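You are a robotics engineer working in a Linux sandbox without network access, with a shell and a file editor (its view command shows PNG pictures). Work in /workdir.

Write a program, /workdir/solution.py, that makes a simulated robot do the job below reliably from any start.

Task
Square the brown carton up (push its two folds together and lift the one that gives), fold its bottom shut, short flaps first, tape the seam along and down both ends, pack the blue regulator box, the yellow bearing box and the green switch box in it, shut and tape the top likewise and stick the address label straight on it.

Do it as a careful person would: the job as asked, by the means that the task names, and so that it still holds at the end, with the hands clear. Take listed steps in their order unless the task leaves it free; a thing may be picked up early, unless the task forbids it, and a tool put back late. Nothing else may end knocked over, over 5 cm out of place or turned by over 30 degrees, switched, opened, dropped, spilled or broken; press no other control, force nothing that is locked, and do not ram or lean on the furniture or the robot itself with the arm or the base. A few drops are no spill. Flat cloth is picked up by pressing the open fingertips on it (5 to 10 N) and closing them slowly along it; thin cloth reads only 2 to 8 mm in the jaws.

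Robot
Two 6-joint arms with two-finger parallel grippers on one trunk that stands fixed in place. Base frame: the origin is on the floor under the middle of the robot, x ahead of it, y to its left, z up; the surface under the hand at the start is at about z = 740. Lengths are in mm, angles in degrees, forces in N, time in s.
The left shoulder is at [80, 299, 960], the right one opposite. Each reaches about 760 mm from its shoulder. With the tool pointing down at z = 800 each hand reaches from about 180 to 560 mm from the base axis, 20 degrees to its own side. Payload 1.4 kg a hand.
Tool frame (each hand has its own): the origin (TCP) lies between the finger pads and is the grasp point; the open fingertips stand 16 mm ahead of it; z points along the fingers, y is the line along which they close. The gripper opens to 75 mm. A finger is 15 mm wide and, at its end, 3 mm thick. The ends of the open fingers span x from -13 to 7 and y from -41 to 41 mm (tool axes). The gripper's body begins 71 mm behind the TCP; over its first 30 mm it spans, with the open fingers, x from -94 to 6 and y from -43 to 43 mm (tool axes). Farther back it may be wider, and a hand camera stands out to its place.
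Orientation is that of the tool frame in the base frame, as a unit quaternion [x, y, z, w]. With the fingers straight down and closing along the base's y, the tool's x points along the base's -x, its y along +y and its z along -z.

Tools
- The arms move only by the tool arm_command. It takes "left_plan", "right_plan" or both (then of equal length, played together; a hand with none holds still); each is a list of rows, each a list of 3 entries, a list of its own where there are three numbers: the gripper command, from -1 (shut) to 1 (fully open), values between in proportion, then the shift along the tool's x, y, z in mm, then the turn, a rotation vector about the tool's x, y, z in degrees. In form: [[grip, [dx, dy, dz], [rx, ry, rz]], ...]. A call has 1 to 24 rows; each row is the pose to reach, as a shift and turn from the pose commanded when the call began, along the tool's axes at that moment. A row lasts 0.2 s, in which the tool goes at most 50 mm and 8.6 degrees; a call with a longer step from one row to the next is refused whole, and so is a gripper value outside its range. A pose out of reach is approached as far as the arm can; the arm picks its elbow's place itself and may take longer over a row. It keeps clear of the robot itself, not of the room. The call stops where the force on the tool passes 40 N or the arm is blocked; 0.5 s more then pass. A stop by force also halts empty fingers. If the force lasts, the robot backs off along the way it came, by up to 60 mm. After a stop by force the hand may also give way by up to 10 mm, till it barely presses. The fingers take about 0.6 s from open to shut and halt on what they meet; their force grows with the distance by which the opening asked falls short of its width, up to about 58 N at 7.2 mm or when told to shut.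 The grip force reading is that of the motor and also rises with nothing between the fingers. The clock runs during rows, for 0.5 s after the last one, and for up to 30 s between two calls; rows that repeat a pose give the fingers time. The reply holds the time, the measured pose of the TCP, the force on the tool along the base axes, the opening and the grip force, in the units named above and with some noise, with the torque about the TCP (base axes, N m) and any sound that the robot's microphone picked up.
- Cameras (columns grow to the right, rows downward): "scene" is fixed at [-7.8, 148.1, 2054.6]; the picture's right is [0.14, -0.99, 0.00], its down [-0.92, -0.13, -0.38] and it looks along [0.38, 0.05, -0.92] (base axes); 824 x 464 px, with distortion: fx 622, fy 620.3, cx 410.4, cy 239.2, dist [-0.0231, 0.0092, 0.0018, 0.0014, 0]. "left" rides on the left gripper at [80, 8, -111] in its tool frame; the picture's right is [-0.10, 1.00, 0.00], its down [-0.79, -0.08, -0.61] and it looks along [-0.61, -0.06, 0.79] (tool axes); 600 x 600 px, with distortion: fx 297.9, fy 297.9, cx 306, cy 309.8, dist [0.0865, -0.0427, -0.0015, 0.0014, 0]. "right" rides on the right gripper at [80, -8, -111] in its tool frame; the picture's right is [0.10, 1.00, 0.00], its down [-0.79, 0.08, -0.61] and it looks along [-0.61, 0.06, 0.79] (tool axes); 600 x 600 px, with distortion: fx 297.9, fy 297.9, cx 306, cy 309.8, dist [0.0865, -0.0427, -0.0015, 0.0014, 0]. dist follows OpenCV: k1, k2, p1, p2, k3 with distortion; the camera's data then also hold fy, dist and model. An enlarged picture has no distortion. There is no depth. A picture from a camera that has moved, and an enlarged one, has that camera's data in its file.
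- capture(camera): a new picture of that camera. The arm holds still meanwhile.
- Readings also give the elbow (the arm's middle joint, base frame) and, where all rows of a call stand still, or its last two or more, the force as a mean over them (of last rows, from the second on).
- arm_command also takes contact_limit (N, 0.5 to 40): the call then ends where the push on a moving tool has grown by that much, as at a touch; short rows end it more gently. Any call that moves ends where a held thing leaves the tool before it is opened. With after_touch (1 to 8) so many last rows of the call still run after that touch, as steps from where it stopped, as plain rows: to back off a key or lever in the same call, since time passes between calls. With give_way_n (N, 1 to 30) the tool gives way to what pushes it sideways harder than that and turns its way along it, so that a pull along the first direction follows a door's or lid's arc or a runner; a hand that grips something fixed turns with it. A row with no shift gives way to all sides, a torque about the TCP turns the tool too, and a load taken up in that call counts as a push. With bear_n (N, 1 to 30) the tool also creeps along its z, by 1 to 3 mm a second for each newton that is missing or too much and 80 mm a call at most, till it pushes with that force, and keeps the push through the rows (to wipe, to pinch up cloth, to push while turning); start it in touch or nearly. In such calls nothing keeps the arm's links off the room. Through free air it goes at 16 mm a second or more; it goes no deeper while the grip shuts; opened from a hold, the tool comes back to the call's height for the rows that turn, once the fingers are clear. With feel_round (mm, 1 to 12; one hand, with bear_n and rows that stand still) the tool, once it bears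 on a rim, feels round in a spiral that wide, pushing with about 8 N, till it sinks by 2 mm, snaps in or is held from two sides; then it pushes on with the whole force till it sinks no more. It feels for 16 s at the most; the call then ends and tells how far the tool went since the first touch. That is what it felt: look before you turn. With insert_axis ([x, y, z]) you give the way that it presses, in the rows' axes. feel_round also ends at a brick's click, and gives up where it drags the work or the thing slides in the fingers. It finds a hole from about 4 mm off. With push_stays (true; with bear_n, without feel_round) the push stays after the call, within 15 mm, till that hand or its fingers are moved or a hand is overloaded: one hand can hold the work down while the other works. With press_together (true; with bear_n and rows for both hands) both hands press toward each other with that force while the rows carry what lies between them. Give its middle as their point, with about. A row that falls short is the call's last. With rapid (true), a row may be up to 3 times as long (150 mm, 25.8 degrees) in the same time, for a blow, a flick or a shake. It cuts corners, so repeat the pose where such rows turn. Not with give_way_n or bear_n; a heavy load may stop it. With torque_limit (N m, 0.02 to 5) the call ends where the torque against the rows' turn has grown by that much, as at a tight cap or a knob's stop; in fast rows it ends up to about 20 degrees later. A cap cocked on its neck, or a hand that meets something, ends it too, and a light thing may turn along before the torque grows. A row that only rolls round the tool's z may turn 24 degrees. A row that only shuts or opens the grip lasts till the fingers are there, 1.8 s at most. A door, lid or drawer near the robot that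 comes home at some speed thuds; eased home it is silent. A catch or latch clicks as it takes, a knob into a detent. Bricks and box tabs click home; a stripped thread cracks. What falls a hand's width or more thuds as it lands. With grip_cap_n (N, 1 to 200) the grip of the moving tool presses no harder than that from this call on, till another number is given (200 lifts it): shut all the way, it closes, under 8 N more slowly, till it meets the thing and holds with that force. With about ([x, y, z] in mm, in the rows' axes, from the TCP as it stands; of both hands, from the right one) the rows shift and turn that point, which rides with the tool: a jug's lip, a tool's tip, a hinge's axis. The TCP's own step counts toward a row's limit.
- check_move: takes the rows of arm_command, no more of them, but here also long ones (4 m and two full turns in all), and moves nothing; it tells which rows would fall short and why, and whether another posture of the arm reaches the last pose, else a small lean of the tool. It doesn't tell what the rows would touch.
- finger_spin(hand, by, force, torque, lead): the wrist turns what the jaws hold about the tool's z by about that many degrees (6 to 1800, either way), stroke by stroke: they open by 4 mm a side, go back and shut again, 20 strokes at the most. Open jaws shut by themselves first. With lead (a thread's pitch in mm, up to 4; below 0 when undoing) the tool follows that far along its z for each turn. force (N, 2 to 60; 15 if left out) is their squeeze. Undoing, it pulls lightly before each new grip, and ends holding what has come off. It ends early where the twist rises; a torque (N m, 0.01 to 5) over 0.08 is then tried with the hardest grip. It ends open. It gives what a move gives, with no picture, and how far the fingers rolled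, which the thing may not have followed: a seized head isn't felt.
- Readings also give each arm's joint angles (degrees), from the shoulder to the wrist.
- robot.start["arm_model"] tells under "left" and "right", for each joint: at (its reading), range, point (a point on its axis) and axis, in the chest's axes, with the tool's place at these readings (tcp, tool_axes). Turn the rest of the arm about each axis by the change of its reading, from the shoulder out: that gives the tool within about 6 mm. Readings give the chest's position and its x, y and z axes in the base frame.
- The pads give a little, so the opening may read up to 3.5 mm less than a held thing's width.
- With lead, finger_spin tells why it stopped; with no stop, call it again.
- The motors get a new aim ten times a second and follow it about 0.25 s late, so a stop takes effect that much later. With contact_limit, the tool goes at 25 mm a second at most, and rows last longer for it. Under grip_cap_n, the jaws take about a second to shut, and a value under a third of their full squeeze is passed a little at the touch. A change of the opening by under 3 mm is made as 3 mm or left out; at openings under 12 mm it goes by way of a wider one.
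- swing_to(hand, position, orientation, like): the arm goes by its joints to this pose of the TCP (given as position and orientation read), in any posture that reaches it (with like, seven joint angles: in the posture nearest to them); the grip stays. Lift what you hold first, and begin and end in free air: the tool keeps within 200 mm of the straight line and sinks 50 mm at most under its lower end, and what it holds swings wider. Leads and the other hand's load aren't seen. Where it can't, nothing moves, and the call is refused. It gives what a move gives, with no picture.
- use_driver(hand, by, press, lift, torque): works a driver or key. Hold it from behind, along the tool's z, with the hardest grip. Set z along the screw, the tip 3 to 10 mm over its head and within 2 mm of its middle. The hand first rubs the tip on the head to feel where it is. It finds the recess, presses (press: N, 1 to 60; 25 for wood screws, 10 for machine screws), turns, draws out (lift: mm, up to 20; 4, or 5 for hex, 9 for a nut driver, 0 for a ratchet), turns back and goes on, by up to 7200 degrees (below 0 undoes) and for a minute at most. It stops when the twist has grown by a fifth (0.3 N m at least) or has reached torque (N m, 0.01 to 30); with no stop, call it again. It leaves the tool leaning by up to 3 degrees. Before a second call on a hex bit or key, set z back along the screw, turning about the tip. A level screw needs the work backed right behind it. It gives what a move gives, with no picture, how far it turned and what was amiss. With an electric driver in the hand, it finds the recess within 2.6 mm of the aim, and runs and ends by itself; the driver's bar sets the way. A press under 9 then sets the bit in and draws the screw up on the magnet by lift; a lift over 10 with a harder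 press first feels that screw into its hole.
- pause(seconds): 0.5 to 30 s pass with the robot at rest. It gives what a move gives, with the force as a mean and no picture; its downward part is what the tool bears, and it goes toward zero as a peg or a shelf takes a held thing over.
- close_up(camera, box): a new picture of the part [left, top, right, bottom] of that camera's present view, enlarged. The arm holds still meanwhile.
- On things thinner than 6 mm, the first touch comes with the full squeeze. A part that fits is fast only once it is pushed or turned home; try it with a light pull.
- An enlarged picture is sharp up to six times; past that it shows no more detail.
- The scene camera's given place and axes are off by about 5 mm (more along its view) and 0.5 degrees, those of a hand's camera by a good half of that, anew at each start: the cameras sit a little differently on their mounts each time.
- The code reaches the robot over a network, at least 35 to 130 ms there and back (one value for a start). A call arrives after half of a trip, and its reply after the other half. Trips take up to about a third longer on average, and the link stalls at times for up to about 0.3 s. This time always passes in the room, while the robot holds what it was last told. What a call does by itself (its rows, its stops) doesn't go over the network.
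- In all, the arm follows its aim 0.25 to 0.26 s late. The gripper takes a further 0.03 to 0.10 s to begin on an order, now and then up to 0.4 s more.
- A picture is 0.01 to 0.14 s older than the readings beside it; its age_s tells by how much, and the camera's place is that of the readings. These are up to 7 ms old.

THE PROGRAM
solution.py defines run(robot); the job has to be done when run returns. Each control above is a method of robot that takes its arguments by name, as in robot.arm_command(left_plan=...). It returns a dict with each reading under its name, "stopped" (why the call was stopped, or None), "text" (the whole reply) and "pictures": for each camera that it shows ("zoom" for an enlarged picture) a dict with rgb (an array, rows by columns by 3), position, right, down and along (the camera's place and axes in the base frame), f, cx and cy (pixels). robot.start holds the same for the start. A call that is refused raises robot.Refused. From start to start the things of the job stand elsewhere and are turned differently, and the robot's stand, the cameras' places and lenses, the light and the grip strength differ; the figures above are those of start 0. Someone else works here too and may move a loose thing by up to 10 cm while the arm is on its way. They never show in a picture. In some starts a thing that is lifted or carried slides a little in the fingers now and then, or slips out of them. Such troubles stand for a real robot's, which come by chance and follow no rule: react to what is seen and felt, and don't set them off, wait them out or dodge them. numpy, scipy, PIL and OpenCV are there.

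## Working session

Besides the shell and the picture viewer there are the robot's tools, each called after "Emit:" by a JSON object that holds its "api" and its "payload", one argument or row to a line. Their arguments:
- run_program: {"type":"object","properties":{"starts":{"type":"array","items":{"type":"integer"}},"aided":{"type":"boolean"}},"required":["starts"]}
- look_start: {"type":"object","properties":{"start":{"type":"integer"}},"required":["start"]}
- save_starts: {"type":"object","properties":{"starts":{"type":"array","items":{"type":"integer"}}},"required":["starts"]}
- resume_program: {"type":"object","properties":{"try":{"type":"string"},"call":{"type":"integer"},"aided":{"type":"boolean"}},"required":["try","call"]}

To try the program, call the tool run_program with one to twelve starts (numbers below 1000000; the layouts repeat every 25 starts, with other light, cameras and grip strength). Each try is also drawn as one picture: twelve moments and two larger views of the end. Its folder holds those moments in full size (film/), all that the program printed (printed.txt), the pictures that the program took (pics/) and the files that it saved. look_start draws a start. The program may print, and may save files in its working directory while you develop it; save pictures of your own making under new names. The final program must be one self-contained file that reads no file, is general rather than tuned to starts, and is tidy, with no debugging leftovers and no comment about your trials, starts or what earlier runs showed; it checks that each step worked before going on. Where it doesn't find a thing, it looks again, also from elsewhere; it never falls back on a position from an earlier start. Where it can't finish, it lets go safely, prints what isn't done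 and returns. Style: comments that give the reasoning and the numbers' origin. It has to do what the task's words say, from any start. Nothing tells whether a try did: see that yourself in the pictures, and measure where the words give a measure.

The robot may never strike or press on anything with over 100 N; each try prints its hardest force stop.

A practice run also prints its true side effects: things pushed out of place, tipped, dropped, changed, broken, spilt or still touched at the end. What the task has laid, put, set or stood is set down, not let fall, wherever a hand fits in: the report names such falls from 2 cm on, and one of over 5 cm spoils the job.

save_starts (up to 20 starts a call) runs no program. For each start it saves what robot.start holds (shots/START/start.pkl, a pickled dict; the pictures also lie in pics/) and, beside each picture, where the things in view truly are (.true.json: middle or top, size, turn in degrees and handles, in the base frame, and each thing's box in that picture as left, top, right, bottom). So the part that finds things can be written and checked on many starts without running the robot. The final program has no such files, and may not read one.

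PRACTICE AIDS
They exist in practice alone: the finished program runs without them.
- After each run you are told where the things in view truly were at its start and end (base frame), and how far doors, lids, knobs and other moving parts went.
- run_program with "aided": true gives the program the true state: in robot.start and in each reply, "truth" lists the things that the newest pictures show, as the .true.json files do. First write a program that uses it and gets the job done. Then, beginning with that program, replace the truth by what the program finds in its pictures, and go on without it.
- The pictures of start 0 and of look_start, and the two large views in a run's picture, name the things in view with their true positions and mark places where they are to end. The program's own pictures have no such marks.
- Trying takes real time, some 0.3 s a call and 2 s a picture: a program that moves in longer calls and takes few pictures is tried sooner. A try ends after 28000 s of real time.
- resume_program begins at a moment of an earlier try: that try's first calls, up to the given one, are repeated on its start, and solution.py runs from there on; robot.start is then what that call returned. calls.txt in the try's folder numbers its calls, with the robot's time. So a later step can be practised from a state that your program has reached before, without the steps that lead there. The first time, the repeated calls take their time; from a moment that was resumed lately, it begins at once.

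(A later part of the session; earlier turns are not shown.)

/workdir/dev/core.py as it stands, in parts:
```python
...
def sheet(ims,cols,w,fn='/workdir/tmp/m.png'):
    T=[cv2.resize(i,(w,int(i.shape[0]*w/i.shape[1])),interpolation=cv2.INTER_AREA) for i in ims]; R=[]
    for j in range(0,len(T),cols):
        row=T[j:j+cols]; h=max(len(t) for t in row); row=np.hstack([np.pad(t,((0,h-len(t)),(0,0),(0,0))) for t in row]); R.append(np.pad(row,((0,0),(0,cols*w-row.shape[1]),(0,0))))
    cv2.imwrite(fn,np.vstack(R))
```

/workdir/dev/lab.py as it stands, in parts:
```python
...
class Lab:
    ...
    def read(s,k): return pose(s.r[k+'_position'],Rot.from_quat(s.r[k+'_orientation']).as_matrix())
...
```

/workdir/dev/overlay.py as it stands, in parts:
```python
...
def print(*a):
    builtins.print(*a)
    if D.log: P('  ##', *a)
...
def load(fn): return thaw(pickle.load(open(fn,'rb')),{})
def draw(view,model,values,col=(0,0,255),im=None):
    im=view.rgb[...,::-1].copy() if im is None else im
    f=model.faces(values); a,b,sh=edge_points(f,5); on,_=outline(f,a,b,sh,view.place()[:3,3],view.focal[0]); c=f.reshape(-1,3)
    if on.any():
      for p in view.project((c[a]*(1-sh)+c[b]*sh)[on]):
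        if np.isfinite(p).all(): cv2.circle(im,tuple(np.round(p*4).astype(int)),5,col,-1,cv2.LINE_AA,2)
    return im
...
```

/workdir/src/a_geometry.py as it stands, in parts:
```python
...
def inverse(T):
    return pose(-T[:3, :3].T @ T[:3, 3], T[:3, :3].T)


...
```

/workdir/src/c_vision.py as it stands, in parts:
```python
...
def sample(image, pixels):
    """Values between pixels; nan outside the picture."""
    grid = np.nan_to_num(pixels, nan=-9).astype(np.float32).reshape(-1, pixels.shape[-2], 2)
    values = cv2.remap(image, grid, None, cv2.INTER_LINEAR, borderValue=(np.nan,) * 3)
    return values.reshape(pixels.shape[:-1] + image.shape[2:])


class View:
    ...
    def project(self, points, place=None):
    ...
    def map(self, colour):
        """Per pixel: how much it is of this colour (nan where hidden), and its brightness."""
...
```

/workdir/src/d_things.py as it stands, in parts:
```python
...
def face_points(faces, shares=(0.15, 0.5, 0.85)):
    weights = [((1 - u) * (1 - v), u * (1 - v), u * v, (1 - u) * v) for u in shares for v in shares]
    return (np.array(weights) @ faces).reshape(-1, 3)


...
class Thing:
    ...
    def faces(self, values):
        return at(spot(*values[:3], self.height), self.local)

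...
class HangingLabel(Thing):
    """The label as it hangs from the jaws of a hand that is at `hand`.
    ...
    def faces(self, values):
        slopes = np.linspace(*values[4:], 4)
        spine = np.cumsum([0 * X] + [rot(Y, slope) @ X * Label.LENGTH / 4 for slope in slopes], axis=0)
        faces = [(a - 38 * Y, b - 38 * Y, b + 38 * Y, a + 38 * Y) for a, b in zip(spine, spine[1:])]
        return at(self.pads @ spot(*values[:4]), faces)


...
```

```bash
cd /workdir; sed -n 1,420p src/f_steps.py
```

```text
# ---------------------------------------------------------------------------- getting ready
# A step looks first and returns True if its aim is reached. Otherwise it acts, and `Job.do`
# calls it again.

# Camera place, point looked at and roll for the left hand, mirrored for the right one. Of the
# poses in reach, these leave the least doubt about the fingertips: about 1.3 mm.
CALIBRATION_POSES = (((370, 220, 940), (460, 70), 0), ((290, 320, 990), (520, -130), -120),
                     ((460, 90, 1020), (500, 140), -20), ((450, 380, 940), (550, 20), 40),
                     ((430, 180, 1080), (420, 170), 0), ((340, 300, 910), (550, -50), -20))


def find_carton(job):
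    job.arms.rest()
    return job.find(job.carton, radius=450, turn=70)


def calibrate(job):
    """Fit cameras and joint offsets to the flat carton's outline, seen from many postures."""
    def posture(side, eye, target, roll):
        mirror = np.array([1, SIGN[side], 1])
        return looking(eye * mirror, (*target, TABLE) * mirror, roll * SIGN[side])

    arms, carton = job.arms, job.look()
    before = job.seen
    views = []
    for left, right in zip(CALIBRATION_POSES, CALIBRATION_POSES[::-1]):
        arms.travel(left=posture("left", *left), right=posture("right", *right),
                    jaws=both(lambda side: 75))
        views += [job.picture(side) for side in SIDES]
    place = carton.frame
    if gap(place, job.look().frame)[0] > 8:
        raise Setback("the carton was moved meanwhile")
    support, values = fit(carton, carton.values, before + views, calibrate=True)
    if support < carton.enough:
        raise Setback("the pictures of the carton disagree")
    carton.values = values
    if job.edge is None:
        for view in views:
            view.hide_behind(*carton.block(), TABLE)
        job.edge = table_edge(views)
    if abs(yaw_of(job.edge)) > 20:  # the places where the work is done would not all be on it
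        raise Unfinished("the table, which does not stand square before the robot")
    return True


def find_tools(job):
    job.find(job.label, radius=560, turn=60)
    job.gun_home = job.find(job.gun, radius=620, turn=180).frame
    return True


# ---------------------------------------------------------------------------- handling the tape gun

def gun_grasp(x, z, backward=False, lean=0):
    return pose((x, -17, z), rot(Y, -lean) @ axes(-Z, X if backward else -X))


# The right wrist can hold the gun upright over the seam only with the backward grasp, and reaches
# that grasp only when the nose points to the right. So the gun waits that way, beside the work.
TAPING_GRASP = gun_grasp(-34, -5, backward=True, lean=9)
GUN_PARK = spot(430, -470, -90, Gun().height)
# For merely moving it. All keep the fingers' sides clear of the roll, and all reach the park.
CARRYING_GRASPS = ([gun_grasp(-66, -3, False, lean) for lean in (0, 15, 30)]
                   + [gun_grasp(-40, -3, True, lean) for lean in (0, -12, -24)])


def holding_gun(job, G, *loads):
    """The command that holds the gun at G against its weight and other loads."""
    weight = at(G, Gun.MASS_CENTRE), -Gun.WEIGHT * Z
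    return bearing("right", G @ job.held["right"][1], weight, *loads)


def grip(job, side, thing, grasp, opening, force, height):
    """Take a thing that lies on the table, with a last look at it from just above."""
    arms = job.arms
    planned = thing.frame
    arms.travel(jaws={side: opening}, **{side: leaned(side, raised(planned @ grasp, height))})
    if not job.sight(thing) or (np.array(gap(planned, thing.frame)) > (20, 10)).any():
        raise Setback(f"the {thing.name} has been moved")
    arms.move(**{side: leaned(side, raised(thing.frame @ grasp, height - 10))})
    arms.settle(side, thing.frame @ grasp, speed=70)
    if abs(arms.fingers(side, 0, force) - thing.width) > 7:
        arms.fingers(side, opening)
        raise Setback(f"the jaws did not get the {thing.name}")
    job.take(side, thing, grasp)


def take_gun(job, grasp):
    grip(job, "right", job.gun, grasp, 50, 200, 70)
    job.arms.move(right=holding_gun(job, raised(job.gun.frame, 45)), speed=100)


def put_gun(job, G):
    arms, grasp = job.arms, job.held["right"][1]
    arms.travel(right=holding_gun(job, raised(G, 45)))
    arms.move(right=[holding_gun(job, raised(G, 15)), holding_gun(job, G), G @ grasp], speed=60)
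    job.let_go("right", 50)
    arms.move(right=leaned("right", raised(G @ grasp, 70)))


def gun_is_at(job, G):
    """Look for the gun, either side up, and tell whether it lies at G."""
    job.arms.rest("right")
    job.gun = job.find(job.gun, Gun(not job.gun.upside_down, job.gun.values), radius=200, turn=180)
    distance, angle = gap(job.gun.frame, G)
    return distance < 25 and angle < 10


def carry_gun(job, G):
    """Lay the gun at G; or at its park, if no one grasp is in reach at both places."""
    def room(goal, grasp):
        return min(5, *(margin("right", raised(P @ grasp, up)) for P in (start, goal) for up in (0, 45)))

    start = job.gun.frame
    goals = [G] if gap(start, GUN_PARK)[0] < 40 else [G, GUN_PARK]
    # Upside down, the handle lies 34 mm to the other side, and the side plate covers its root.
    grasps = [pose(np.multiply((-16, 34, 0), job.gun.upside_down)) @ grasp for grasp in CARRYING_GRASPS]
    goal, grasp = max(itertools.product(goals, grasps), key=lambda way: room(*way))
    take_gun(job, grasp)
    put_gun(job, goal)


def move_gun(job, G):
    there = gun_is_at(job, G)
    if job.gun.upside_down:
        return job.do(turn_gun_over)
    return there or carry_gun(job, G)


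# Beyond the park, the hand can lie nearly level with either finger down.
TURNING_PLACE = spot(485, -500, 85, Gun().height)


def turn_gun_over(job):
    """Slide a finger under the handle, lift the gun, and roll it over about the fingers."""
    there = gun_is_at(job, TURNING_PLACE)
    if not job.gun.upside_down:
        return True
    return roll_gun(job) if there else carry_gun(job, TURNING_PLACE)


def roll_gun(job):
    arms, gun = job.arms, job.gun
    level = pose((-60, -17, 0) * gun.mirror, axes(-Y, X))  # the grasp, were the table not in the way

    def hand(back, height, roll=0, force=0):
        """At height 0, the lower one of the fingers 56 mm apart just touches the table."""
        T = raised(start @ pose((0, 0, -back), rot(X, 22) @ rot(Z, -roll)), height + 6)
        return pressing("right", T, -force * Z)

    start = gun.frame @ level
    arms.travel(right=hand(40, 70), jaws={"right": 56})
    job.confirm(gun)
    arms.settle("right", hand(40, 10), speed=60)
    arms.move(right=[hand(40, 0), hand(35, 0, 0, 3), hand(-3, 0, 0, 3)], speed=30)
    arms.fingers("right", 0, 200)
    job.take("right", gun, level)
    # The nose, 215 mm from the jaws, passes underneath.
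    arms.move(right=[hand(0, 60), hand(20, 240)], speed=80)
    if abs(arms.opening("right") - 34) > 7:
        raise Setback("the jaws did not get the tape gun")
    arms.move(right=[hand(20, 240, roll) for roll in range(20, 181, 20)])
    # It lands on the roll's far edge, and settles as the jaws open.
    arms.move(right=[hand(0, 60, 180), hand(0, 18, 180)], speed=60)
    job.gun = Gun(not gun.upside_down)
    job.take("right", job.gun, pose((-60, -17, 0) * job.gun.mirror, axes(Y, X)))
    job.let_go("right", 56)
    arms.move(right=[hand(0, 0, 180, 1), hand(45, 0, 180, 1), hand(45, 80, 180)], speed=40)


def put_away(job, side):
    """Set down what a hand still holds after a setback. The label would stick, so it stays."""
    thing, grasp = job.held[side] or (None, None)
    if isinstance(thing, Gun):
        put_gun(job, GUN_PARK)
    elif isinstance(thing, Box):
        put_box_down(job)


# ---------------------------------------------------------------------------- squaring the carton up

SHUT = both(lambda side: 0)


def drag_flat(job):
    """Draw the flat carton to where both hands reach it and nothing is in their way."""
    arms, carton = job.arms, job.look()
    # 154 is the carton's half depth and a finger's width; the left hand needs 130 mm beside it.
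    goal = spot(min(job.on_table(445, 0, 85), job.label.values[0] - Label.LENGTH / 2 - 154), 50)
    start = carton.frame
    distance, angle = gap(start, goal)
    if distance < 20 and angle < 5:
        return True
    if abs(start[1, 3] - goal[1, 3]) > 40:
        # Sideways first, so as not to shove the boxes that stand beyond it.
        goal[0, 3] = min(goal[0, 3], start[0, 3])
    # The soft arms and the fingers' creep leave it a fifth of the way behind, 25 mm at most.
    way = goal[:3, 3] - start[:3, 3]
    beyond = pose(unit(way) * min(25, 10 + norm(way) / 5)) @ goal

    def on_top(side, F, height, force=0):
        place = at(F, (-25, 35 if side == "left" else -170, 12 + height))
        T = with_point(place, F[:3, :3] @ rot(X, -15 * SIGN[side]) @ DOWN)
        return pressing(side, leaned(side, T), -force * Z)

    arms.travel(jaws=SHUT, **both(lambda side: on_top(side, start, 70)))
    job.confirm(carton)
    job.expect(FlatCarton((*goal[:2, 3], 0)))
    arms.move(speed=50, **both(lambda side: [on_top(side, start, 0), on_top(side, start, 0, 5)]))
    arms.move(speed=60, turn=15, **both(lambda side: [
        on_top(side, blend(start, beyond, t), 0, 5) for t in (0.25, 0.5, 0.75, 1)]))
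    arms.move(**both(lambda side: on_top(side, beyond, 70)))


def stop_finger(F, lean=45, aside=0, height=0):
    """The left hand's shut fingers on the table, as a stop just beside the left fold."""
    return F @ with_point((0, 127 + aside, height), rot(X, -lean) @ DOWN)


FORWARD = rot(Y, -20) @ DOWN  # the right hand has to reach out to come to the carton's middle


def open_up(job):
    """Push the two folds together and lift the right one, till the flat carton springs open."""
    arms, carton = job.arms, job.look()
    if isinstance(carton, Carton) and carton.values[3] > 20:
        return True
    F = carton.frame

    def stop(push, lean=45):
        # The table's friction takes the rest of the push.
        return pressing("left", stop_finger(F, lean), F[:3, :3] @ (0, -0.7 * push, -6))

    def finger(inward, height, lean=0):
        return F @ with_point((0, inward - 290, height + 2), rot(X, lean) @ FORWARD)

    def pushing(inward, height, push, lean=0, sunk=0):
        toward_stop = F[:3, :3] @ unit((0, LONG + WIDE - inward, -height))
        return pressing("right", finger(inward + 2, height - sunk, lean), push * toward_stop, (-3, 0, 10))

    def lift(height, push):
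        inward = (LONG + WIDE) * (1 - unit((LONG + WIDE, height))[0])
        arms.move(left=stop(push), right=pushing(inward, height, push, -5), speed=50)
        return norm(at(arms.where("left"), FINGERTIP) - at(arms.where("right"), FINGERTIP))

    def arc(corner, push):
        # The finger slides down the wall as that comes upright, so that it keeps to the corner.
        share = ramp(corner, 30, 80)
        return pushing(WIDE * (1 - cosd(corner)), WIDE * sind(corner), push, 8 - 16 * share, 14 * share)

    arms.travel(left=stop_finger(F, height=70), right=finger(-22, 70), jaws=SHUT)
    job.confirm(carton)
    job.expect(*[Carton([*carton.values[:3], corner, 0, 0, 0, 0], lying=True) for corner in (40, 20)])
    arms.move(left=stop_finger(F, height=18), right=finger(-22, 18))
    arms.move(left=stop_finger(F, height=-16), right=finger(-22, -6), speed=30)
    arms.move(right=[finger(-22, -2), finger(12, -2)], speed=30)
    lift(40, 5)
    for push in (24, 32):
        span = lift(40, 10)
        # So near its dead centre it takes about 20 N, and more if the finger meets the lower
        # layer first. Hence the fold is lifted only just off the table till it gives.
        lift(40, push)
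        lift(80, 20)
        if lift(110, 10) < span - 12:  # open by 40 degrees, the folds are 24 mm nearer
            break
    else:
        lift(3, 3)
        raise Setback("the folds did not give")
    arms.move(left=stop(4, 50), right=[arc(corner, 5) for corner in (55, 70, 85, 95, 105)], speed=60)
    arms.move(right=[arc(corner, 0) for corner in (90, 75, 60, 45, 35)] + [finger(-5, 150)], speed=80)
    arms.move(left=[stop_finger(F, 50, 15, 10), stop_finger(F, 40, 60, 130)])


def astride(F, corner, dip, half=30):
    """The right hand's open jaws astride the right fold, pointing `dip` below level."""
    fold = np.array([-LONG / 2 - WIDE * cosd(corner), 2 + WIDE * sind(corner)])
    across, wall = np.array([sind(dip), cosd(dip)]), -np.array([sind(corner), cosd(corner)])
    # One fingertip lies on the upper wall, the other on the right wall once that is steep enough.
    normal = wall if corner > dip else -across
    middle = np.linalg.solve([(0, 1), normal], [fold[1] + 3 - half * across[1],
                                                3 + normal @ (fold + half * across)])
    return F @ with_point((0, *middle), rot(X, 90 - dip) @ FORWARD)


def square_up(job):
    """The walls spring back by 44 degrees from where they are held, so hold them at 135."""
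    arms, carton = job.arms, job.look()
    F, start = carton.frame, carton.values[3]
    if start > 83:
        return True

    def hand(corner, share=1):
        # Inward as long as the wall is low, downward past upright: that way the carton stays put.
        force = (0, np.interp(corner, (0, 30, 60, 90, 130), (4, 4, 5, 3, 0)),
                 -np.interp(corner, (0, 30, 60, 90, 120, 150), (0, 1, 3, 6, 4, 3)))
        T = astride(F, corner, np.interp(corner, (90, 150), (64, 77)))
        return pressing("right", T, share * F[:3, :3] @ force)

    arms.travel(left=stop_finger(F, 50, 3, 70), right=pose((0, -20, 35)) @ hand(start, 0),
                jaws={"left": 0, "right": 60})
    job.confirm(carton)
    job.expect(*[Carton([*carton.values[:3], corner, 0, 0, 0, 0], lying=True) for corner in (90, 70)])
    arms.move(left=stop_finger(F, 50, 3, 18))
    arms.move(left=stop_finger(F, 50, 3, -16), speed=30)
    arms.move(right=[pose((0, -15, 0)) @ hand(start, 0), hand(start, 0)]
              + [hand(corner) for corner in np.linspace(start + 5, 95, 6)], speed=50)
    arms.move(left=[stop_finger(F, 50, 25, 10), stop_finger(F, 30, 130, 130)])
    # The creases give with a time constant of 3 s. The last 6 degrees only press on the stop.
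    arms.move(right=[hand(corner) for corner in (110, 125, 135, 141)], speed=40, wait=11)
    away = pose((0, -40, 60)) @ hand(85, 0)
    try:
        arms.move(right=[hand(corner, 0) for corner in (135, 120, 105, 90)] + [away], speed=60)
    except Setback:  # the robot takes the fold's leaving the open jaws for a slip
        arms.move(right=away, speed=60)


def stand_up(job):
    """Lift the lying tube by the upper bottom flap, draw it near and roll it onto its far end."""
    arms, carton = job.arms, job.look()
    if not carton.lying:
        return True
    x, y, yaw = job.on_table(435, 10, 110), 10, 15  # where both hands reach the short flaps
    half = 51 + FLAP
    lying_edge = at(carton.frame, (half, 0, 0))
    standing_edge = at(spot(x, y, yaw), (-HALF_WIDTH, 0, 0))

    def tube(way, height, tilt):
        """The tube's middle with its lower far edge so far on its way, and tilted about it."""
        edge = lying_edge + (standing_edge - lying_edge) * way + height * Z
        heading = carton.values[2] + (yaw - carton.values[2]) * way ** 2
        return with_point(edge, rot(Z, heading) @ rot(Y, tilt), (half, 0, -HALF_WIDTH))

    def pinch(K, bend):
        """The left hand on the flap, which is bent up so that the wrist stays in its range."""
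        flap = K[:3, :3] @ rot(Y, bend) @ -X
        return pose(at(K, (-51, 35, 86.5)) + 60 * flap, axes(-flap, K[:3, 1]))

    def rim(K, R, depth, low):
        """The open jaws round the flap's edge."""
        return pose(at(K, (-half, 35, 86.5)) + R @ (0, low, depth), R)

    first = raised(rim(tube(0, 0, 0), pinch(tube(0, 0, 0), 25)[:3, :3], 15, 0), 8)
    arms.travel(left=pose((-35, 0, 15)) @ first, jaws={"left": 75})
    job.confirm(carton)
    job.expect(Carton([x, y + 20, yaw, 85, 0, 0, 0, 0]))
    arms.move(left=first, speed=60)
    arms.move(left=pinch(tube(0, 0, 5), 20), jaws={"left": 0}, speed=50, wait=0.8)
    if not 0.8 < arms.opening("left") < 7:
        raise Setback("the jaws did not get the flap")
    # Hanging from the flap it slopes by 50 degrees; set on its edge, it goes over at 57.
    arms.move(left=[pinch(tube(*stage), bend) for stage, bend in (
        ((0.1, 0, 20), 18), ((0.35, 5, 35), 15), ((0.6, 12, 45), 10), ((1, 12, 50), 8))], speed=80)
    arms.move(left=[pinch(tube(1, -5, 50), 8), pinch(tube(1, -5, 62), -2)], speed=40)
    # It rolls on inside the open jaws; a flap that was bent inward would block the short ones.
    R = pinch(tube(1, 0, 60), 0)[:3, :3]
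    arms.move(left=rim(tube(1, 0, 63), R, 25, 0), jaws={"left": 37.5}, wait=0.4)
    arms.move(left=[rim(tube(1, 0, tilt), R, 25, -15) for tilt in (70, 80, 90)], speed=50)
    last = rim(tube(1, 0, 90), R, 25, 0)
    arms.move(left=last, jaws={"left": 75}, wait=0.4)
    arms.move(left=[leaned("left", last @ pose((0, 0, -back))) for back in (30, 60)])


# ---------------------------------------------------------------------------- sliding and turning it

def clamp(side, K, half, gap=0, force=0, bear=0, pitch=None, lean=25):
    """A hand's shut fingertips on one of two opposite walls, on the y axis of K."""
    s = SIGN[side]
    if pitch is None:  # the hand on the far side has to reach out more
        pitch = np.interp(-s * yaw_of(K), (-50, 0, 50), (-8, -30, -50))
    point = (-3, -3 * s, 16)
    T = K @ with_point((0, s * (half + gap), 0), rot(Y, pitch) @ rot(X, -s * lean) @ DOWN, point)
    return pressing(side, T, -s * force * K[:3, 1] + bear * Z, point)


def place(job, x, y, yaw, room=100, slack=15):
    """Slide the standing carton between two fingertips; a wide turn takes several holds.

    Its middle stays `room` inside the table's edge. A flap that it stands on would drop over that.
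    """
    arms, carton = job.arms, job.look()
    turn = yaw - carton.values[2]
    x = job.on_table(x if abs(turn) < 25 else job.before_feeder(x), y, room)
    if norm(carton.values[:2] - (x, y)) < slack and abs(turn) < 0.4 * slack:
        return True
    # The line between the fingertips can lie within 55 degrees of the base's y.
    holds = [(np.clip(axis + turn, -55, 55) - axis, axis, half)
             for quarter, half in ((0, HALF_LENGTH), (90, HALF_WIDTH))
             for axis in [wrap(carton.values[2] + quarter, 180)] if abs(axis) < 62]
    turn, axis, half = min(holds, key=lambda hold: abs(turn - hold[0]))
    # Tape is slippery, so the end walls are taken beside its lane.
    offset = pose((-35 if half == HALF_LENGTH else 0, 0, 0))
    start = spot(*carton.values[:2], axis, carton.height - 30)
    end = spot(x, y, axis + turn, carton.height - 30)
    force = 5 if carton.other_end else 3.5  # packed, it is heavier

    def hand(side, K, gap=0, force=0, height=0):
        return clamp(side, raised(K @ offset, height), half, gap, force)

    arms.travel(jaws=SHUT, **both(lambda side: hand(side, start, 30, height=75)))
    job.confirm(carton)
    job.expect(carton.but((x, y, carton.values[2] + turn)))
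    arms.move(**both(lambda side: hand(side, start, 20)))
    arms.move(speed=50, **both(lambda side: [hand(side, start), hand(side, start, 0, force)]))
    arms.move(speed=100, turn=30, **both(lambda side: [
        hand(side, blend(start, end, t), 0, force) for t in np.linspace(0, 1, 10)[1:]]))
    arms.move(speed=80, **both(lambda side: hand(side, end, 20)))
    arms.move(**both(lambda side: hand(side, end, 30, height=75)))


def tumble(job):
    """Turn the carton a quarter over, by letting it swing between two fingertips off its middle."""
    arms, carton = job.arms, job.look()
    if carton.other_end and not carton.lying:
        return True
    if not carton.lying:
        job.do(place, job.before_feeder(440), -10, 0)
        carton = job.carton
    x, y = carton.tube(carton.values)[:2, 3]
```

```bash
cd /workdir; sed -n 421,880p src/f_steps.py; cat src/g_run.py
```

```text
    yaw = carton.values[2]
    if carton.lying:
        # Held at the open end, it comes upright. The rows are x, height and the hands' pitch.
        way = ((-57, 100, -45), (-57, 135, -22), (-57, 165, 0), (-30, 145, 0), (0, 125, 0), (0, 107, -8))
        after = Carton([x, y, yaw, 90, 0, 0, 0, 0], other_end=90)
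    else:
        # Held near the robot, it comes to lie with the open end that way.
        way = ((-45, 135, -48), (-45, 180, -25), (-45, 208, -12), (-20, 180, -12), (20, 160, -12),
               (20, 135, -12))
        after = Carton([x + 25, y, yaw, 90, 0, 0, 0, 0], lying=True, other_end=90)

    def hand(side, row, gap=0, force=0, bear=0, height=0):
        K = spot(x, y, yaw) @ pose((row[0], 0, row[1] + height))
        return clamp(side, K, HALF_LENGTH, gap, force, bear, row[2], 40)

    arms.travel(jaws=SHUT, **both(lambda side: hand(side, way[0], 30, height=100)))
    job.confirm(carton)
    job.expect(after)
    arms.move(**both(lambda side: hand(side, way[0], 15)))
    # 10 N on each wall carry its 1.2 N surely, and still let it turn.
    arms.move(speed=50, **both(lambda side: [hand(side, way[0], 0, force) for force in (0, 3, 10)]))
    arms.move(speed=60, wait=0.6, **both(lambda side: [hand(side, row, 0, 10, 1) for row in way[1:3]]))
    arms.move(speed=60, **both(lambda side: [
        hand(side, row, 0, 10, bear) for row, bear in zip(way[3:], (0.8, 0.5, 0))]))
    arms.move(speed=80, **both(lambda side: hand(side, way[-1], 25)))
    arms.move(**both(lambda side: hand(side, way[-1], 40, height=100)))


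# ---------------------------------------------------------------------------- folding the flaps

def edge_force(inward, angle, stiffness):
    """The force on a flap's edge that holds it at this angle.

    A crease (N m per radian) yields past 11 degrees, to 0.36 of its stiffness. The untaped
    carton shears under any level push, so the force is as nearly downward as 7.5 N allow.
    """
    bend = max(angle, 6)
    across = stiffness * np.radians(min(bend, 11 + 0.36 * (bend - 11))) / FLAP * 1000
    across = min(across, 8.8)  # any more, the wrist trails so far that the robot takes it for blocked
    along = min(across * cosd(angle) / sind(max(angle, 1)), np.sqrt(max(7.5 ** 2 - across ** 2, 0)))
    return (across * (cosd(angle) * inward - sind(angle) * Z)
            - max(along, 0) * (sind(angle) * inward + cosd(angle) * Z))


def on_edge(side, carton, flap, angle, share=1, height=0, yaw=0, lane=0):
    """A hand with the straight side of its shut fingers across a flap's edge."""
    crease, inward = carton.crease(flap)
    outward = sind(angle) * Z - cosd(angle) * inward
    edge = crease + FLAP * (sind(angle) * inward + cosd(angle) * Z) + 1.5 * min(1, angle / 45) * outward
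    if flap == "far":  # it can only be drawn toward the hand
        heading, slant = -inward, np.interp(angle, (0, 40, 90), (68, 62, 52))
    else:
        heading, slant = inward, np.interp(angle, (0, 45, 90, 112, 135, 150), (78, 72, 60, 50, 34, 22))
    R = rot(Z, yaw) @ axes(sind(slant) * heading - cosd(slant) * Z, -Z)
    point = np.subtract(FINGER_BACK, (0, 0, np.interp(angle, (0, 90), (20, 14))))
    T = with_point(edge + height * Z + lane * carton.frame[:3, 0], R, point)
    force = edge_force(inward, angle, 1.15 if flap in ("near", "far") else 0.72)
    return pressing(side, T, share * force, point)


def fold_short_flaps(job):
    """Fold both at once, so that their pushes cancel, and as far in as they go."""
    arms, carton = job.arms, job.look()
    if min(carton.angle("left"), carton.angle("right")) > 70:
        return True

    def hand(side, angle, share=1, height=0):
        yaw = SIGN[side] * np.interp(angle, (30, 90), (20, 6))
        # Over the packed boxes the fingers have room only beyond the middle.
        return on_edge(side, carton, side, angle, share, height, yaw, 20 if carton.other_end else 0)

    arms.travel(jaws=SHUT, **both(lambda side: hand(side, 0, 0, 40)))
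    job.confirm(carton)
    job.expect(carton.but(left=88, right=88))
    arms.move(speed=30, **both(lambda side: [hand(side, 0, 0, -5), hand(side, 0)]))
    # Held for 7 s at their stop, they spring back just to level and let the long flaps pass.
    angles = (10, 20, 30, 45, 60, 75, 90, 105, 120, 130, 138)
    arms.move(speed=50, wait=7, **both(lambda side: [hand(side, angle) for angle in angles]))
    # Shut flaps are hard to see, but the fingers tell: at the stop they are 80 mm below the rim.
    depths = both(lambda side: carton.height - at(arms.where(side), FINGERTIP)[2])
    job.expect(carton.but(**both(lambda side: np.interp(depths[side], (35, 70), (60, 88)))))
    arms.move(speed=100, **both(lambda side: [hand(side, angle, 0, 3) for angle in (138, 120, 100, 80)]
                                + [hand(side, 60, 0, 70)]))


# Any nearer, the hand on the near flap would meet the trunk. Folding draws it 25 mm toward the edge.
FOLDING_PLACE = (440, -30, 10, 125)


def fold_long_flap(job, flap):
    """Fold it shut once. It springs back half way, low enough for one hand to shut both."""
    if job.look().angle(flap) > 38:
        return True
    job.do(place, *FOLDING_PLACE, 15 if flap == "near" else 35)
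    arms, carton = job.arms, job.carton
    side, yaw = ("right", 15) if flap == "near" else ("left", -30)

    def hand(angle, share=1, height=0):
        return {side: on_edge(side, carton, flap, angle, share, height, yaw)}

    def way(angles, *manner):
        return {side: [hand(angle, *manner)[side] for angle in angles]}

    start = max(carton.angle(flap), 0)
    arms.travel(jaws={side: 0}, **hand(start, 0, 45))
    job.confirm(carton)
    job.expect(carton.but(**{flap: 48}), carton.but(**{flap: 25}))
    arms.move(**hand(start, 0, 15))
    arms.move(speed=40, **hand(start, 0, -5))
    angles = [start] + [angle for angle in (5, 10, 15, 20, 30, 40, 50, 60, 70, 80, 90) if angle > start]
    arms.move(speed=50, wait=4, **way(angles))
    arms.move(**way((80, 60, 40), 0, 10))
    arms.move(**hand(30, 0, 50))


# ---------------------------------------------------------------------------- taping

TAPING_PLACE = (425, -50, 17)  # here the gun reaches from the right end wall to the far edge


def holder(S, height, force=0, across=0):
    """The left hand, its jaws across the seam. It also leans against the gun, which would tip the carton."""
    point = (-5, 0, 16)
    R = S[:3, :3] @ rot(X, -np.interp(height, (0, 90), (20, 32))) @ axes(-Z, Y)
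    return pressing("left", with_point(at(S, (across, 60, height)), R, point),
                    -force * (Z + S[:3, 1] / 7), point)


def hold_shut(job, carton):
    """Press both long flaps down with the left hand, one finger on each, beside the tape's lane."""
    arms, S = job.arms, carton.frame
    between_edges = FLAP * (sind(carton.angle("near")) - sind(carton.angle("far"))) / 2
    arms.travel(left=holder(S, 95), jaws={"left": 75})
    job.confirm(carton)
    stages = [(45, 0, 75), (30, 4, 72), (20, 10, 66), (8, 18, 60)]  # height, force and opening
    if carton.taped:
        stages = [(-4, 0, 56), (0, 8, 56)]
    arms.settle("left", holder(S, stages[0][0] + 25, 0, between_edges))
    # The creases need 12 N; the rest keeps the carton from sliding under the gun.
    for height, force, opening in stages + [(0, 27, 56)]:
        arms.move(left=holder(S, height, force, between_edges * height / 45), jaws={"left": opening},
                  speed=60)
    if at(inverse(S) @ arms.where("left"), FINGERTIP)[2] > 12:
        raise Setback("the long flaps do not go down")


def run_gun(job, S):
    """Roll tape up the right end wall and along the seam, and cut it at the far edge."""
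    arms = job.arms
    seam = S[:3, 1]
    wall = -HALF_LENGTH - 12  # the roller's middle when it touches the wall

    def roller_at(along, height, lean, push=0, down=0):
        """The gun nose down, its handle `lean` ahead; the roller pushes along the seam and down."""
        # Unless the carton bears it, its weight bends the wrist and brings the roller 5 mm nearer.
        place = at(S, (across + (0 if down else 5), along, height))
        G = with_point(place, axes(np.cross(Z, seam), -sind(lean) * seam - cosd(lean) * Z), Gun.ROLLER)
        return holding_gun(job, G, (place, down * Z - push * seam))

    def roller():
        return at(inverse(S) @ arms.where("right") @ inverse(TAPING_GRASP), Gun.ROLLER)

    def over_edge():
        # The full push would fling the roller off the carton, so it creeps up and eases.
        for height in range(-2, 35, 6):
            arms.move(right=roller_at(wall, height, -12, np.interp(height, (-2, 10), (4, 2))), speed=30)
            if roller()[2] > 5:
                break
        arms.move(right=[roller_at(-112, 13, -8, 1, 1), roller_at(-105, 11, -5, 0, 8),
                         roller_at(-40, 11, 5, 0, 8)], speed=40)
        if roller()[1] < -70:
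            raise Setback("the gun did not get over the edge")

    across, begun = 0, False
    arms.travel(right=roller_at(wall - 40, 20, -12))
    # The tape needs a push of 5 N within 15 mm of the seam, and bridges no more than 30 mm.
    # As long as it takes hold, it is heard to rip off the roll.
    for across in (0, 10, -10):
        arms.move(right=[roller_at(wall - 25, height, -12) for height in (-15, -65)], speed=80)
        arms.move(right=[roller_at(wall, -65, -12), roller_at(wall, -65, -12, 5)], speed=30)
        wall = roller()[1]
        arms.move(right=[roller_at(wall, height, -12, 6.5) for height in (-65, -2)], speed=40)
        begun |= "rip" in arms.heard
        if begun:
            over_edge()
            if "rip" in arms.heard:
                break
            arms.move(right=[roller_at(-45, 45, 0), roller_at(wall - 40, 45, -12)], speed=80)
    else:  # the gun may have slid in the jaws, so it is put down and taken anew
        arms.move(right=[roller_at(wall - 25, -15, -12), roller_at(wall - 40, 40, -12)], speed=80)
        raise Setback("the tape does not take hold")
    # By now the tape holds the flaps, and the left hand is in the way.
    arms.move(left=[holder(S, 0), pose(20 * seam) @ holder(S, 50)], speed=60)
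    arms.rest("left")
    arms.move(right=roller_at(105, 11, 5, 0, 8), speed=60)
    # As the roller drops over the edge, the blade behind it comes down on the tape.
    arms.move(right=[roller_at(140, 11, 5, 0, 2.5)] + [roller_at(142, -12, 5, 0, down) for down in (2, 6)],
              speed=40)
    arms.move(right=roller_at(145, 40, 5), speed=80)
    arms.move(right=[roller_at(0, 70, 0), roller_at(wall - 40, 60, -12)], speed=120)


def tape_seen(job):
    """Whether tape lies without a gap down the right end wall, along the seam and down the left one.

    Shade and glare change its colour, but it stays warmer than the board beside it, by 0.23 or more.
    """
    S = job.carton.frame

    def taped(points, normal):
        rows = at(S, np.add(points, np.multiply.outer((-8, 8, -42, 42), X)[:, None]))
        contrast = np.zeros(len(points))
        for view in job.seen:
            if unit(view.place()[:3, 3] - rows.mean((0, 1))) @ normal > 0.22:
                warmth = sample(view.map("warmth"), view.project(rows))[..., 0]
                contrast = np.fmax(contrast, warmth[:2].mean(0) - warmth[2:].mean(0))
        return np.sum(contrast < 0.15) < 2

    right, left = [taped([(0, s * HALF_LENGTH, -depth) for depth in range(6, 43, 3)], s * S[:3, 1])
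                   for s in (-1, 1)]
    return right, taped([(0, along, 0) for along in range(-110, 111, 5)], Z), left


def tape(job):
    """The gun lays tape well only up a wall, so each end gets a stroke, with a half turn between."""
    if job.look().taped:
        if not tape_seen(job)[0]:
            job.do(place, *TAPING_PLACE)  # where the cameras see both ends
        right, seam, left = tape_seen(job)
        if right and seam and left:
            return True
        if right:
            job.carton.values[2] += 180  # it looks the same both ways round
    job.do(place, *TAPING_PLACE)
    job.do(move_gun, GUN_PARK)
    carton = job.look()
    hold_shut(job, carton)
    shut = Carton([*carton.values[:4], 90, 90, 90, 90], other_end=carton.other_end, taped=True)
    job.expect(shut)
    job.sight(shut)
    take_gun(job, TAPING_GRASP)
    run_gun(job, shut.frame)
    put_gun(job, GUN_PARK)


# ---------------------------------------------------------------------------- packing

def find_boxes(job):
    for box in job.boxes:
        find_box(job, box)
    return True


def find_box(job, box):
    """Look for a box. Beyond the work area, only the table as far as the boxes is known to be free."""
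    job.find(box, radius=300, turn=90)
    job.fence(box.faces(box.values)[..., 1].max() + 8)


def packing_place(job):
    """Within 390 mm of the left shoulder, or the hand would not reach over the rim."""
    x = job.on_table(395, 100, 60)
    return x, min(100 + 1.8 * (x - 395), 170), 0


def surroundings(job, box, place):
    """The blocks round a box, with the carton at this place give or take 20 mm."""
    T, half = job.carton.but(place).block()
    others = [block for name, block in job.arms.blocks.items() if name not in (box.name, "carton")]
    return others + [(T, half + 20)]


def box_grasp(job, box, place):
    """The most upright grasp of a box that is in reach and has room, and its tilt; or None."""
    height = box.size[2] / 2
    blocks = surroundings(job, box, place)
    on_tool = np.vstack([hand_balls(box.opening), CAMERA_BALLS])
    other_arm = arm_balls("right", joints_for("right", REST["right"]))
    turns = range(0, 360, 90 if box.size[0] == box.size[1] else 180)
    choices = itertools.product(range(-55, 56, 5), range(-15, 16, 5), (0, 8, -8), turns)
    for tilt, crook, skew, turn in sorted(choices, key=lambda c: np.abs(c[:3]) @ (0.1, 0.25, 0.2) + 3 * bool(c[0])):
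        # The fingertips stay 4 mm above the table; the box aligns itself between the jaws.
        grasp = pose((0, 0, max(height - 14, 20 - height) + 0.4 * abs(crook)),
                     rot(Z, turn + skew) @ rot(X, crook) @ DOWN @ rot(Y, tilt))
        way = [raised(box.frame @ grasp, up) for up in (0, 50)]
        if min(margin("left", T) for T in way) > 5:
            balls = np.vstack([moved_balls(way[0], on_tool), arm_balls("left", joints_for("left", way[0]))])
            if clearance(balls, blocks, other_arm) > -2:  # the balls are fatter than the hand
                return grasp, tilt
    return None, None


def draw_nearer(job, box):
    """Hook the fingers over the far upper edge of a box that cannot be grasped, and pull it in.

    A far one comes toward the shoulder, for the reach's sake; a near one not toward the table's edge.
    """
    arms, B = job.arms, box.frame
    outward = unit((B[:3, 3] - arm_base("left") - np.interp(B[0, 3], (450, 650), (380, 0)) * X) * (1, 1, 0))
    reach = (box.size[:2] / 2 / (np.abs(outward @ B[:3, :2]) + 1e-6)).min()
    point = (7, 0, 2)
    T = with_point(at(B, (0, 0, box.size[2] / 2)) + (reach + 8) * outward,
                   axes(sind(50) * outward - cosd(50) * Z, -outward), point)
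    pulled = pose(-115 * outward) @ T
    arms.travel(left=pose(45 * Z - 15 * outward) @ T, jaws={"left": 25})
    job.confirm(box)
    arms.move(left=[raised(T, 10), T, pressing("left", T, -2 * Z, point)], speed=50)
    arms.move(left=pressing("left", pulled, -2 * Z - 2 * outward, point), speed=60)
    box.values[:2] -= 100 * outward[:2]
    arms.move(left=[pose(8 * outward + 10 * Z) @ pulled, raised(pulled, 60)])


def take_box(job, box, grasp):
    """Lift a box; returns by how much the hand is off its middle, along the tool's x."""
    grip(job, "left", box, grasp, box.opening, 20, 50)  # 20 N hold it surely and do not dent it
    off = at(inverse(box.frame @ grasp), job.arms.where("left")[:3, 3])[0]
    job.arms.move(left=raised(box.frame @ grasp, 50))
    return off


def put_box_down(job):
    """Set the held box down where it can be taken from straight above, well clear of the rest."""
    arms = job.arms
    box, grasp = job.held["left"]
    blocks = surroundings(job, box, packing_place(job)) + [job.carton.block()]
    places = [spot(job.on_table(x, y, 55), y, yaw, box.height) for x in range(350, 511, 20)
              for y in range(300, 481, 20) for yaw in (0, 90, 180, 270)]
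    places = [B for B in places if (B @ grasp)[1, 1] > 0.9 and margin("left", B @ grasp) > 3]
    B = max(places, key=lambda B: min(
        [norm(np.maximum(np.abs(at(inverse(T), B[:3, 3])) - half, 0)) for T, half in blocks]
        + [110]) - 0.1 * B[0, 3])
    arms.travel(left=leaned("left", raised(B @ grasp, 50)))
    arms.move(left=B @ grasp, speed=60)
    job.let_go("left", box.opening)
    arms.move(left=leaned("left", raised(B @ grasp, 60)))


def fetch(job, box):
    """Bring a box nearer to where it can be taken from straight above."""
    y = box.values[1]
    if y < job.carton.values[1] + HALF_LENGTH + 75:
        job.do(place, job.before_feeder(425), np.clip(y - 240, -120, -10), 0)
    grasp = box_grasp(job, box, job.carton.values[:3])[0]
    if grasp is None:
        return draw_nearer(job, box)
    take_box(job, box, grasp)
    put_box_down(job)


def pack(job, box, lane, floor):
    """Set a box into the carton, `lane` beyond its middle and `floor` above the table."""
    arms = job.arms
    find_box(job, box)
    grasp, tilt = box_grasp(job, box, packing_place(job))
    # A tilted hand would not fit into the carton, and an arm that reaches behind it leans on the flaps.
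    if grasp is None or tilt or box.values[1] < packing_place(job)[1] + HALF_LENGTH + 50:
        return fetch(job, box)
    job.do(place, *packing_place(job), 60)
    off = take_box(job, box, grasp)
    # The hand is 86 mm wide, so it leans toward the carton's middle.
    crook = -8 * np.sign(lane)
    T = spot(*job.carton.values[:3]) @ pose((lane, 0, floor + box.size[2] / 2 + grasp[2, 3] + 2),
                                             rot(Y, crook) @ axes(-Z, Y)) @ pose((off, 0, 0))
    above = [leaned("left", pose((*T[:2, 3], TABLE + up), T[:3, :3])) for up in (232, 140)]
    arms.travel(left=above[0])
    job.confirm(job.carton)
    arms.move(left=[above[1], raised(T, 15)], speed=120)
    arms.move(left=T, speed=40)
    job.let_go("left", arms.opening("left") + 7)
    arms.move(left=[T @ pose((0, 0, -35)), *above[::-1]], speed=120)
    # Glare may take all colour from its top, but without the box the board would show there.
    view = job.picture("left")
    top = view.project(at(raised(box.frame, floor), face_points(box.local[:1])))
    return np.nan_to_num(sample(view.map("board"), top)[:, 0]).mean() < 0.4


# ---------------------------------------------------------------------------- the label

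LABELLING_PLACE = (405, 230, 0, 75)  # leaves the right arm room to lie low behind the label


def at_label(L, along, height):
    """The right hand with its jaws above and below the label's plane, so far from its near end.

    It points 25 degrees down, which keeps its camera above the carton's top.
    """
    return L @ pose((along - Label.LENGTH / 2, 0, height), rot(Y, 25) @ axes(X, Y))


def peel_label(job):
    """Pinch the end that stands out of the feeder and draw the label straight off."""
    arms, label = job.arms, job.label
    if job.held["right"]:
        arms.rest("right")
        if fit(label, label.values, job.views(label))[0] < label.enough:
            return True
        job.held["right"], arms.carried["right"] = None, np.zeros((0, 4))
    L = job.find(label).frame
    arms.travel(right=at_label(L, -63, 60), jaws={"right": 75})
    job.confirm(label)
    # Wide open, the lower finger passes well under the label. It lifts the end as it shuts; any
    # lower, the sloping jaws would bend the label against the feeder's bar.
    arms.settle("right", at_label(L, -40, 19))
    arms.settle("right", at_label(L, 3, 19), speed=50)
    job.take("right", label, at_label(pose(), 0, 0))
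    arms.fingers("right", 0, 5)
    arms.fingers("right", 0, 200)
    arms.move(right=[at_label(L, -back, height)
                     for back, height in ((33, 22), (73, 27), (113, 37), (133, 100))], speed=40)
    arms.blocks["feeder"] = label.block()


def label_offset(job, S):
    """The motion of the right hand, in its own frame, that undoes the label's slide in its jaws.

    Over the carton's middle and seen from above, both long edges stand out against the board.
    """
    arms, middle = job.arms, S @ spot(0, 0, 90, 0)
    arms.travel(right=at_label(middle, 30, 105), jaws={"left": 75},
                left=looking(at(middle, (145, 0, 230)), at(middle, (20, 0, 70))))
    job.confirm(job.carton)
    label = HangingLabel(arms.where("right"))
    support, (_, across, turn, *_) = fit(label, label.values, [job.picture("left")])
    arms.rest("left")
    if support < label.enough:
        return pose()
    return label.PADS @ inverse(spot(0, across, turn, 0)) @ inverse(label.PADS)


def stick_label(job):
    """Lay the label along the middle of the near long flap and press it on with the left hand."""
    arms, S = job.arms, job.look().frame
    L = S @ pose((-FLAP / 2, 0, 0), rot(Z, 90))

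    def thumb(along, height, force=0):
        R = S[:3, :3] @ rot(X, -25) @ axes(-Z, Y)
        return pressing("left", with_point(at(L, (along, 0, height)), R), -force * Z)

    if not job.held["right"]:
        label = job.find(Label((*L[:2, 3], yaw_of(L)), L[2, 3]), radius=60)
        if abs(wrap(label.values[2] - yaw_of(L), 180)) > 8:
            raise Unfinished("the label, which is on but askew")
        return True
    offset = label_offset(job, S)
    # It droops by 20 degrees, so its far end lands first and the hand draws back as it comes down.
    arms.move(right=at_label(L, 22, 110) @ offset, speed=80)
    job.confirm(job.carton)
    arms.settle("right", at_label(L, 22, 85) @ offset, speed=50)
    arms.move(right=[at_label(L, *stage) @ offset for stage in ((11, 50), (3, 28), (0, 10))], speed=30)
    arms.travel(left=thumb(35, 60), jaws={"left": 45})
    arms.move(left=[thumb(35, 10), thumb(35, 0), thumb(35, 0, 8)], speed=50)
    job.held["right"], arms.carried["right"] = None, np.zeros((0, 4))
    arms.fingers("right", 12)
    arms.move(right=[at_label(L, *stage) @ offset for stage in ((-30, 16), (-55, 40))], speed=30)
    arms.move(right=at_label(L, -170, 100))
    arms.move(left=[thumb(35, 0), thumb(35, 25)] + [
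        thumb(along, height, force) for along in (0, -40)
        for height, force in ((25, 0), (0, 0), (0, 8), (0, 0), (25, 0))], speed=50)
    arms.move(left=thumb(-40, 80))


# ---------------------------------------------------------------------------- the job

def plan(job):
    """The parts of the job in their order, each with its steps and their arguments."""
    blue, yellow, green = job.boxes
    shut = [(fold_short_flaps,), (fold_long_flap, "near"), (fold_long_flap, "far")]
    return {
        "square the carton up": [(find_carton,), (calibrate,), (find_tools,), (move_gun, GUN_PARK),
                                 (drag_flat,), (calibrate,), (open_up,), (square_up,)],
        "fold its bottom shut": [(stand_up,), *shut],
        "tape its bottom": [(tape,)],
        # The short flaps have to swing in between the boxes' ends, so all stand in the middle,
        # the yellow one on the blue. The bottom's two layers are 6 mm thick.
        "pack the boxes": [(tumble,), (find_boxes,), (pack, blue, -32, 7),
                           (pack, yellow, -35, 46), (pack, green, 35, 5)],
        "fold its top shut": shut,
        "tape its top": [(tape,)],
        "stick the label on": [(place, *LABELLING_PLACE), (peel_label,), (stick_label,)],
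        "put the tape gun back": [(return_gun,)],
    }


def return_gun(job):
    return job.gun_home is None or move_gun(job, job.gun_home)


def run(robot):
    job = Job(robot)
    parts = plan(job)
    try:
        for part in list(parts):
            for step in parts[part]:
                job.do(*step)
            del parts[part]
        job.arms.rest()
    except (Unfinished, Setback) as reason:
        print(f"Stopped at {reason}. Not done: {', '.join(parts) or 'nothing'}.")
        job.recover()
```

```bash
cd /workdir; cat > tmp/t5.py <<'E'
exec(open('/workdir/dev/core.py').read())
ims=[]
for s in (3,21,14):
    d=load(glob.glob(f'/workdir/runs/086_start{s}/hang*.pkl')[0]); m=HangingLabel(d['pads']@inverse(HangingLabel.PADS))
    v=d['views'][0]
    print(s, v.calibration.grey)
    w=v.map('warmth'); a=w[...,0]; l=w[...,1]
    ims.append(draw(v,m,m.values))
    im=np.clip(np.nan_to_num(a,nan=0)*255/1.2+60,0,255).astype(np.uint8); im=np.dstack([im]*3); im[np.isnan(a)]=(255,0,0); ims.append(im)
    im=np.clip(l*200,0,255).astype(np.uint8); im=np.dstack([im]*3); ims.append(im)
    f=m.faces(m.values); px=v.project(face_points(f,(0.3,0.7))); print(np.round(sample(w,px),2).T)
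sheet(ims,3,500)
E
python3 tmp/t5.py; cat dev/core.py
```

```text
3 {'scene': array([138. , 132.3, 117.6], dtype=float32), 'left': array([160.4, 154.4, 139.5], dtype=float32), 'right': array([178.9, 170.3, 153.1], dtype=float32)}
[[nan nan nan nan nan nan nan nan nan nan nan nan nan nan nan nan]
 [1.1 1.4 0.9 1.  1.3 1.2 1.1 1.  0.8 0.8 0.6 0.9 1.1 0.9 1.  0.5]]
21 {'scene': array([139.7, 138.5, 131. ], dtype=float32), 'left': array([161.5, 156.3, 145. ], dtype=float32), 'right': array([143.2, 140.2, 129.7], dtype=float32)}
[[nan nan nan nan nan nan nan nan nan nan nan nan nan nan nan nan]
 [0.8 1.4 0.8 1.  1.4 1.4 1.3 1.3 1.2 1.3 1.3 1.  1.2 1.2 1.1 0.6]]
14 {'scene': array([138.4, 139.5, 135.2], dtype=float32), 'left': array([161.7, 149.8, 137.8], dtype=float32), 'right': array([161.8, 161. , 153.9], dtype=float32)}
[[nan nan nan nan nan nan nan nan nan nan nan nan nan nan nan nan]
 [1.  1.3 0.8 0.9 0.7 1.1 1.  0.9 0.8 0.8 0.7 1.  1.  1.  0.5 1. ]]
import glob
for f in sorted(glob.glob('/workdir/src/[a-g]_*.py')): exec(compile(open(f).read(),f,'exec'),globals())
exec(open('/workdir/dev/overlay.py').read().split('def carton_truth')[0],globals())
del print
class Fake:
    class Refused(Exception): pass
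    def __init__(s,r): s.start=r
def shade(view,colour,im):
    m=view.map(colour)[...,0]; im[np.isnan(m)]=im[np.isnan(m)]*.6+np.array([70,0,0]); return im
def sheet(ims,cols,w,fn='/workdir/tmp/m.png'):
    T=[cv2.resize(i,(w,int(i.shape[0]*w/i.shape[1])),interpolation=cv2.INTER_AREA) for i in ims]; R=[]
    for j in range(0,len(T),cols):
        row=T[j:j+cols]; h=max(len(t) for t in row); row=np.hstack([np.pad(t,((0,h-len(t)),(0,0),(0,0))) for t in row]); R.append(np.pad(row,((0,0),(0,cols*w-row.shape[1]),(0,0))))
    cv2.imwrite(fn,np.vstack(R))
```

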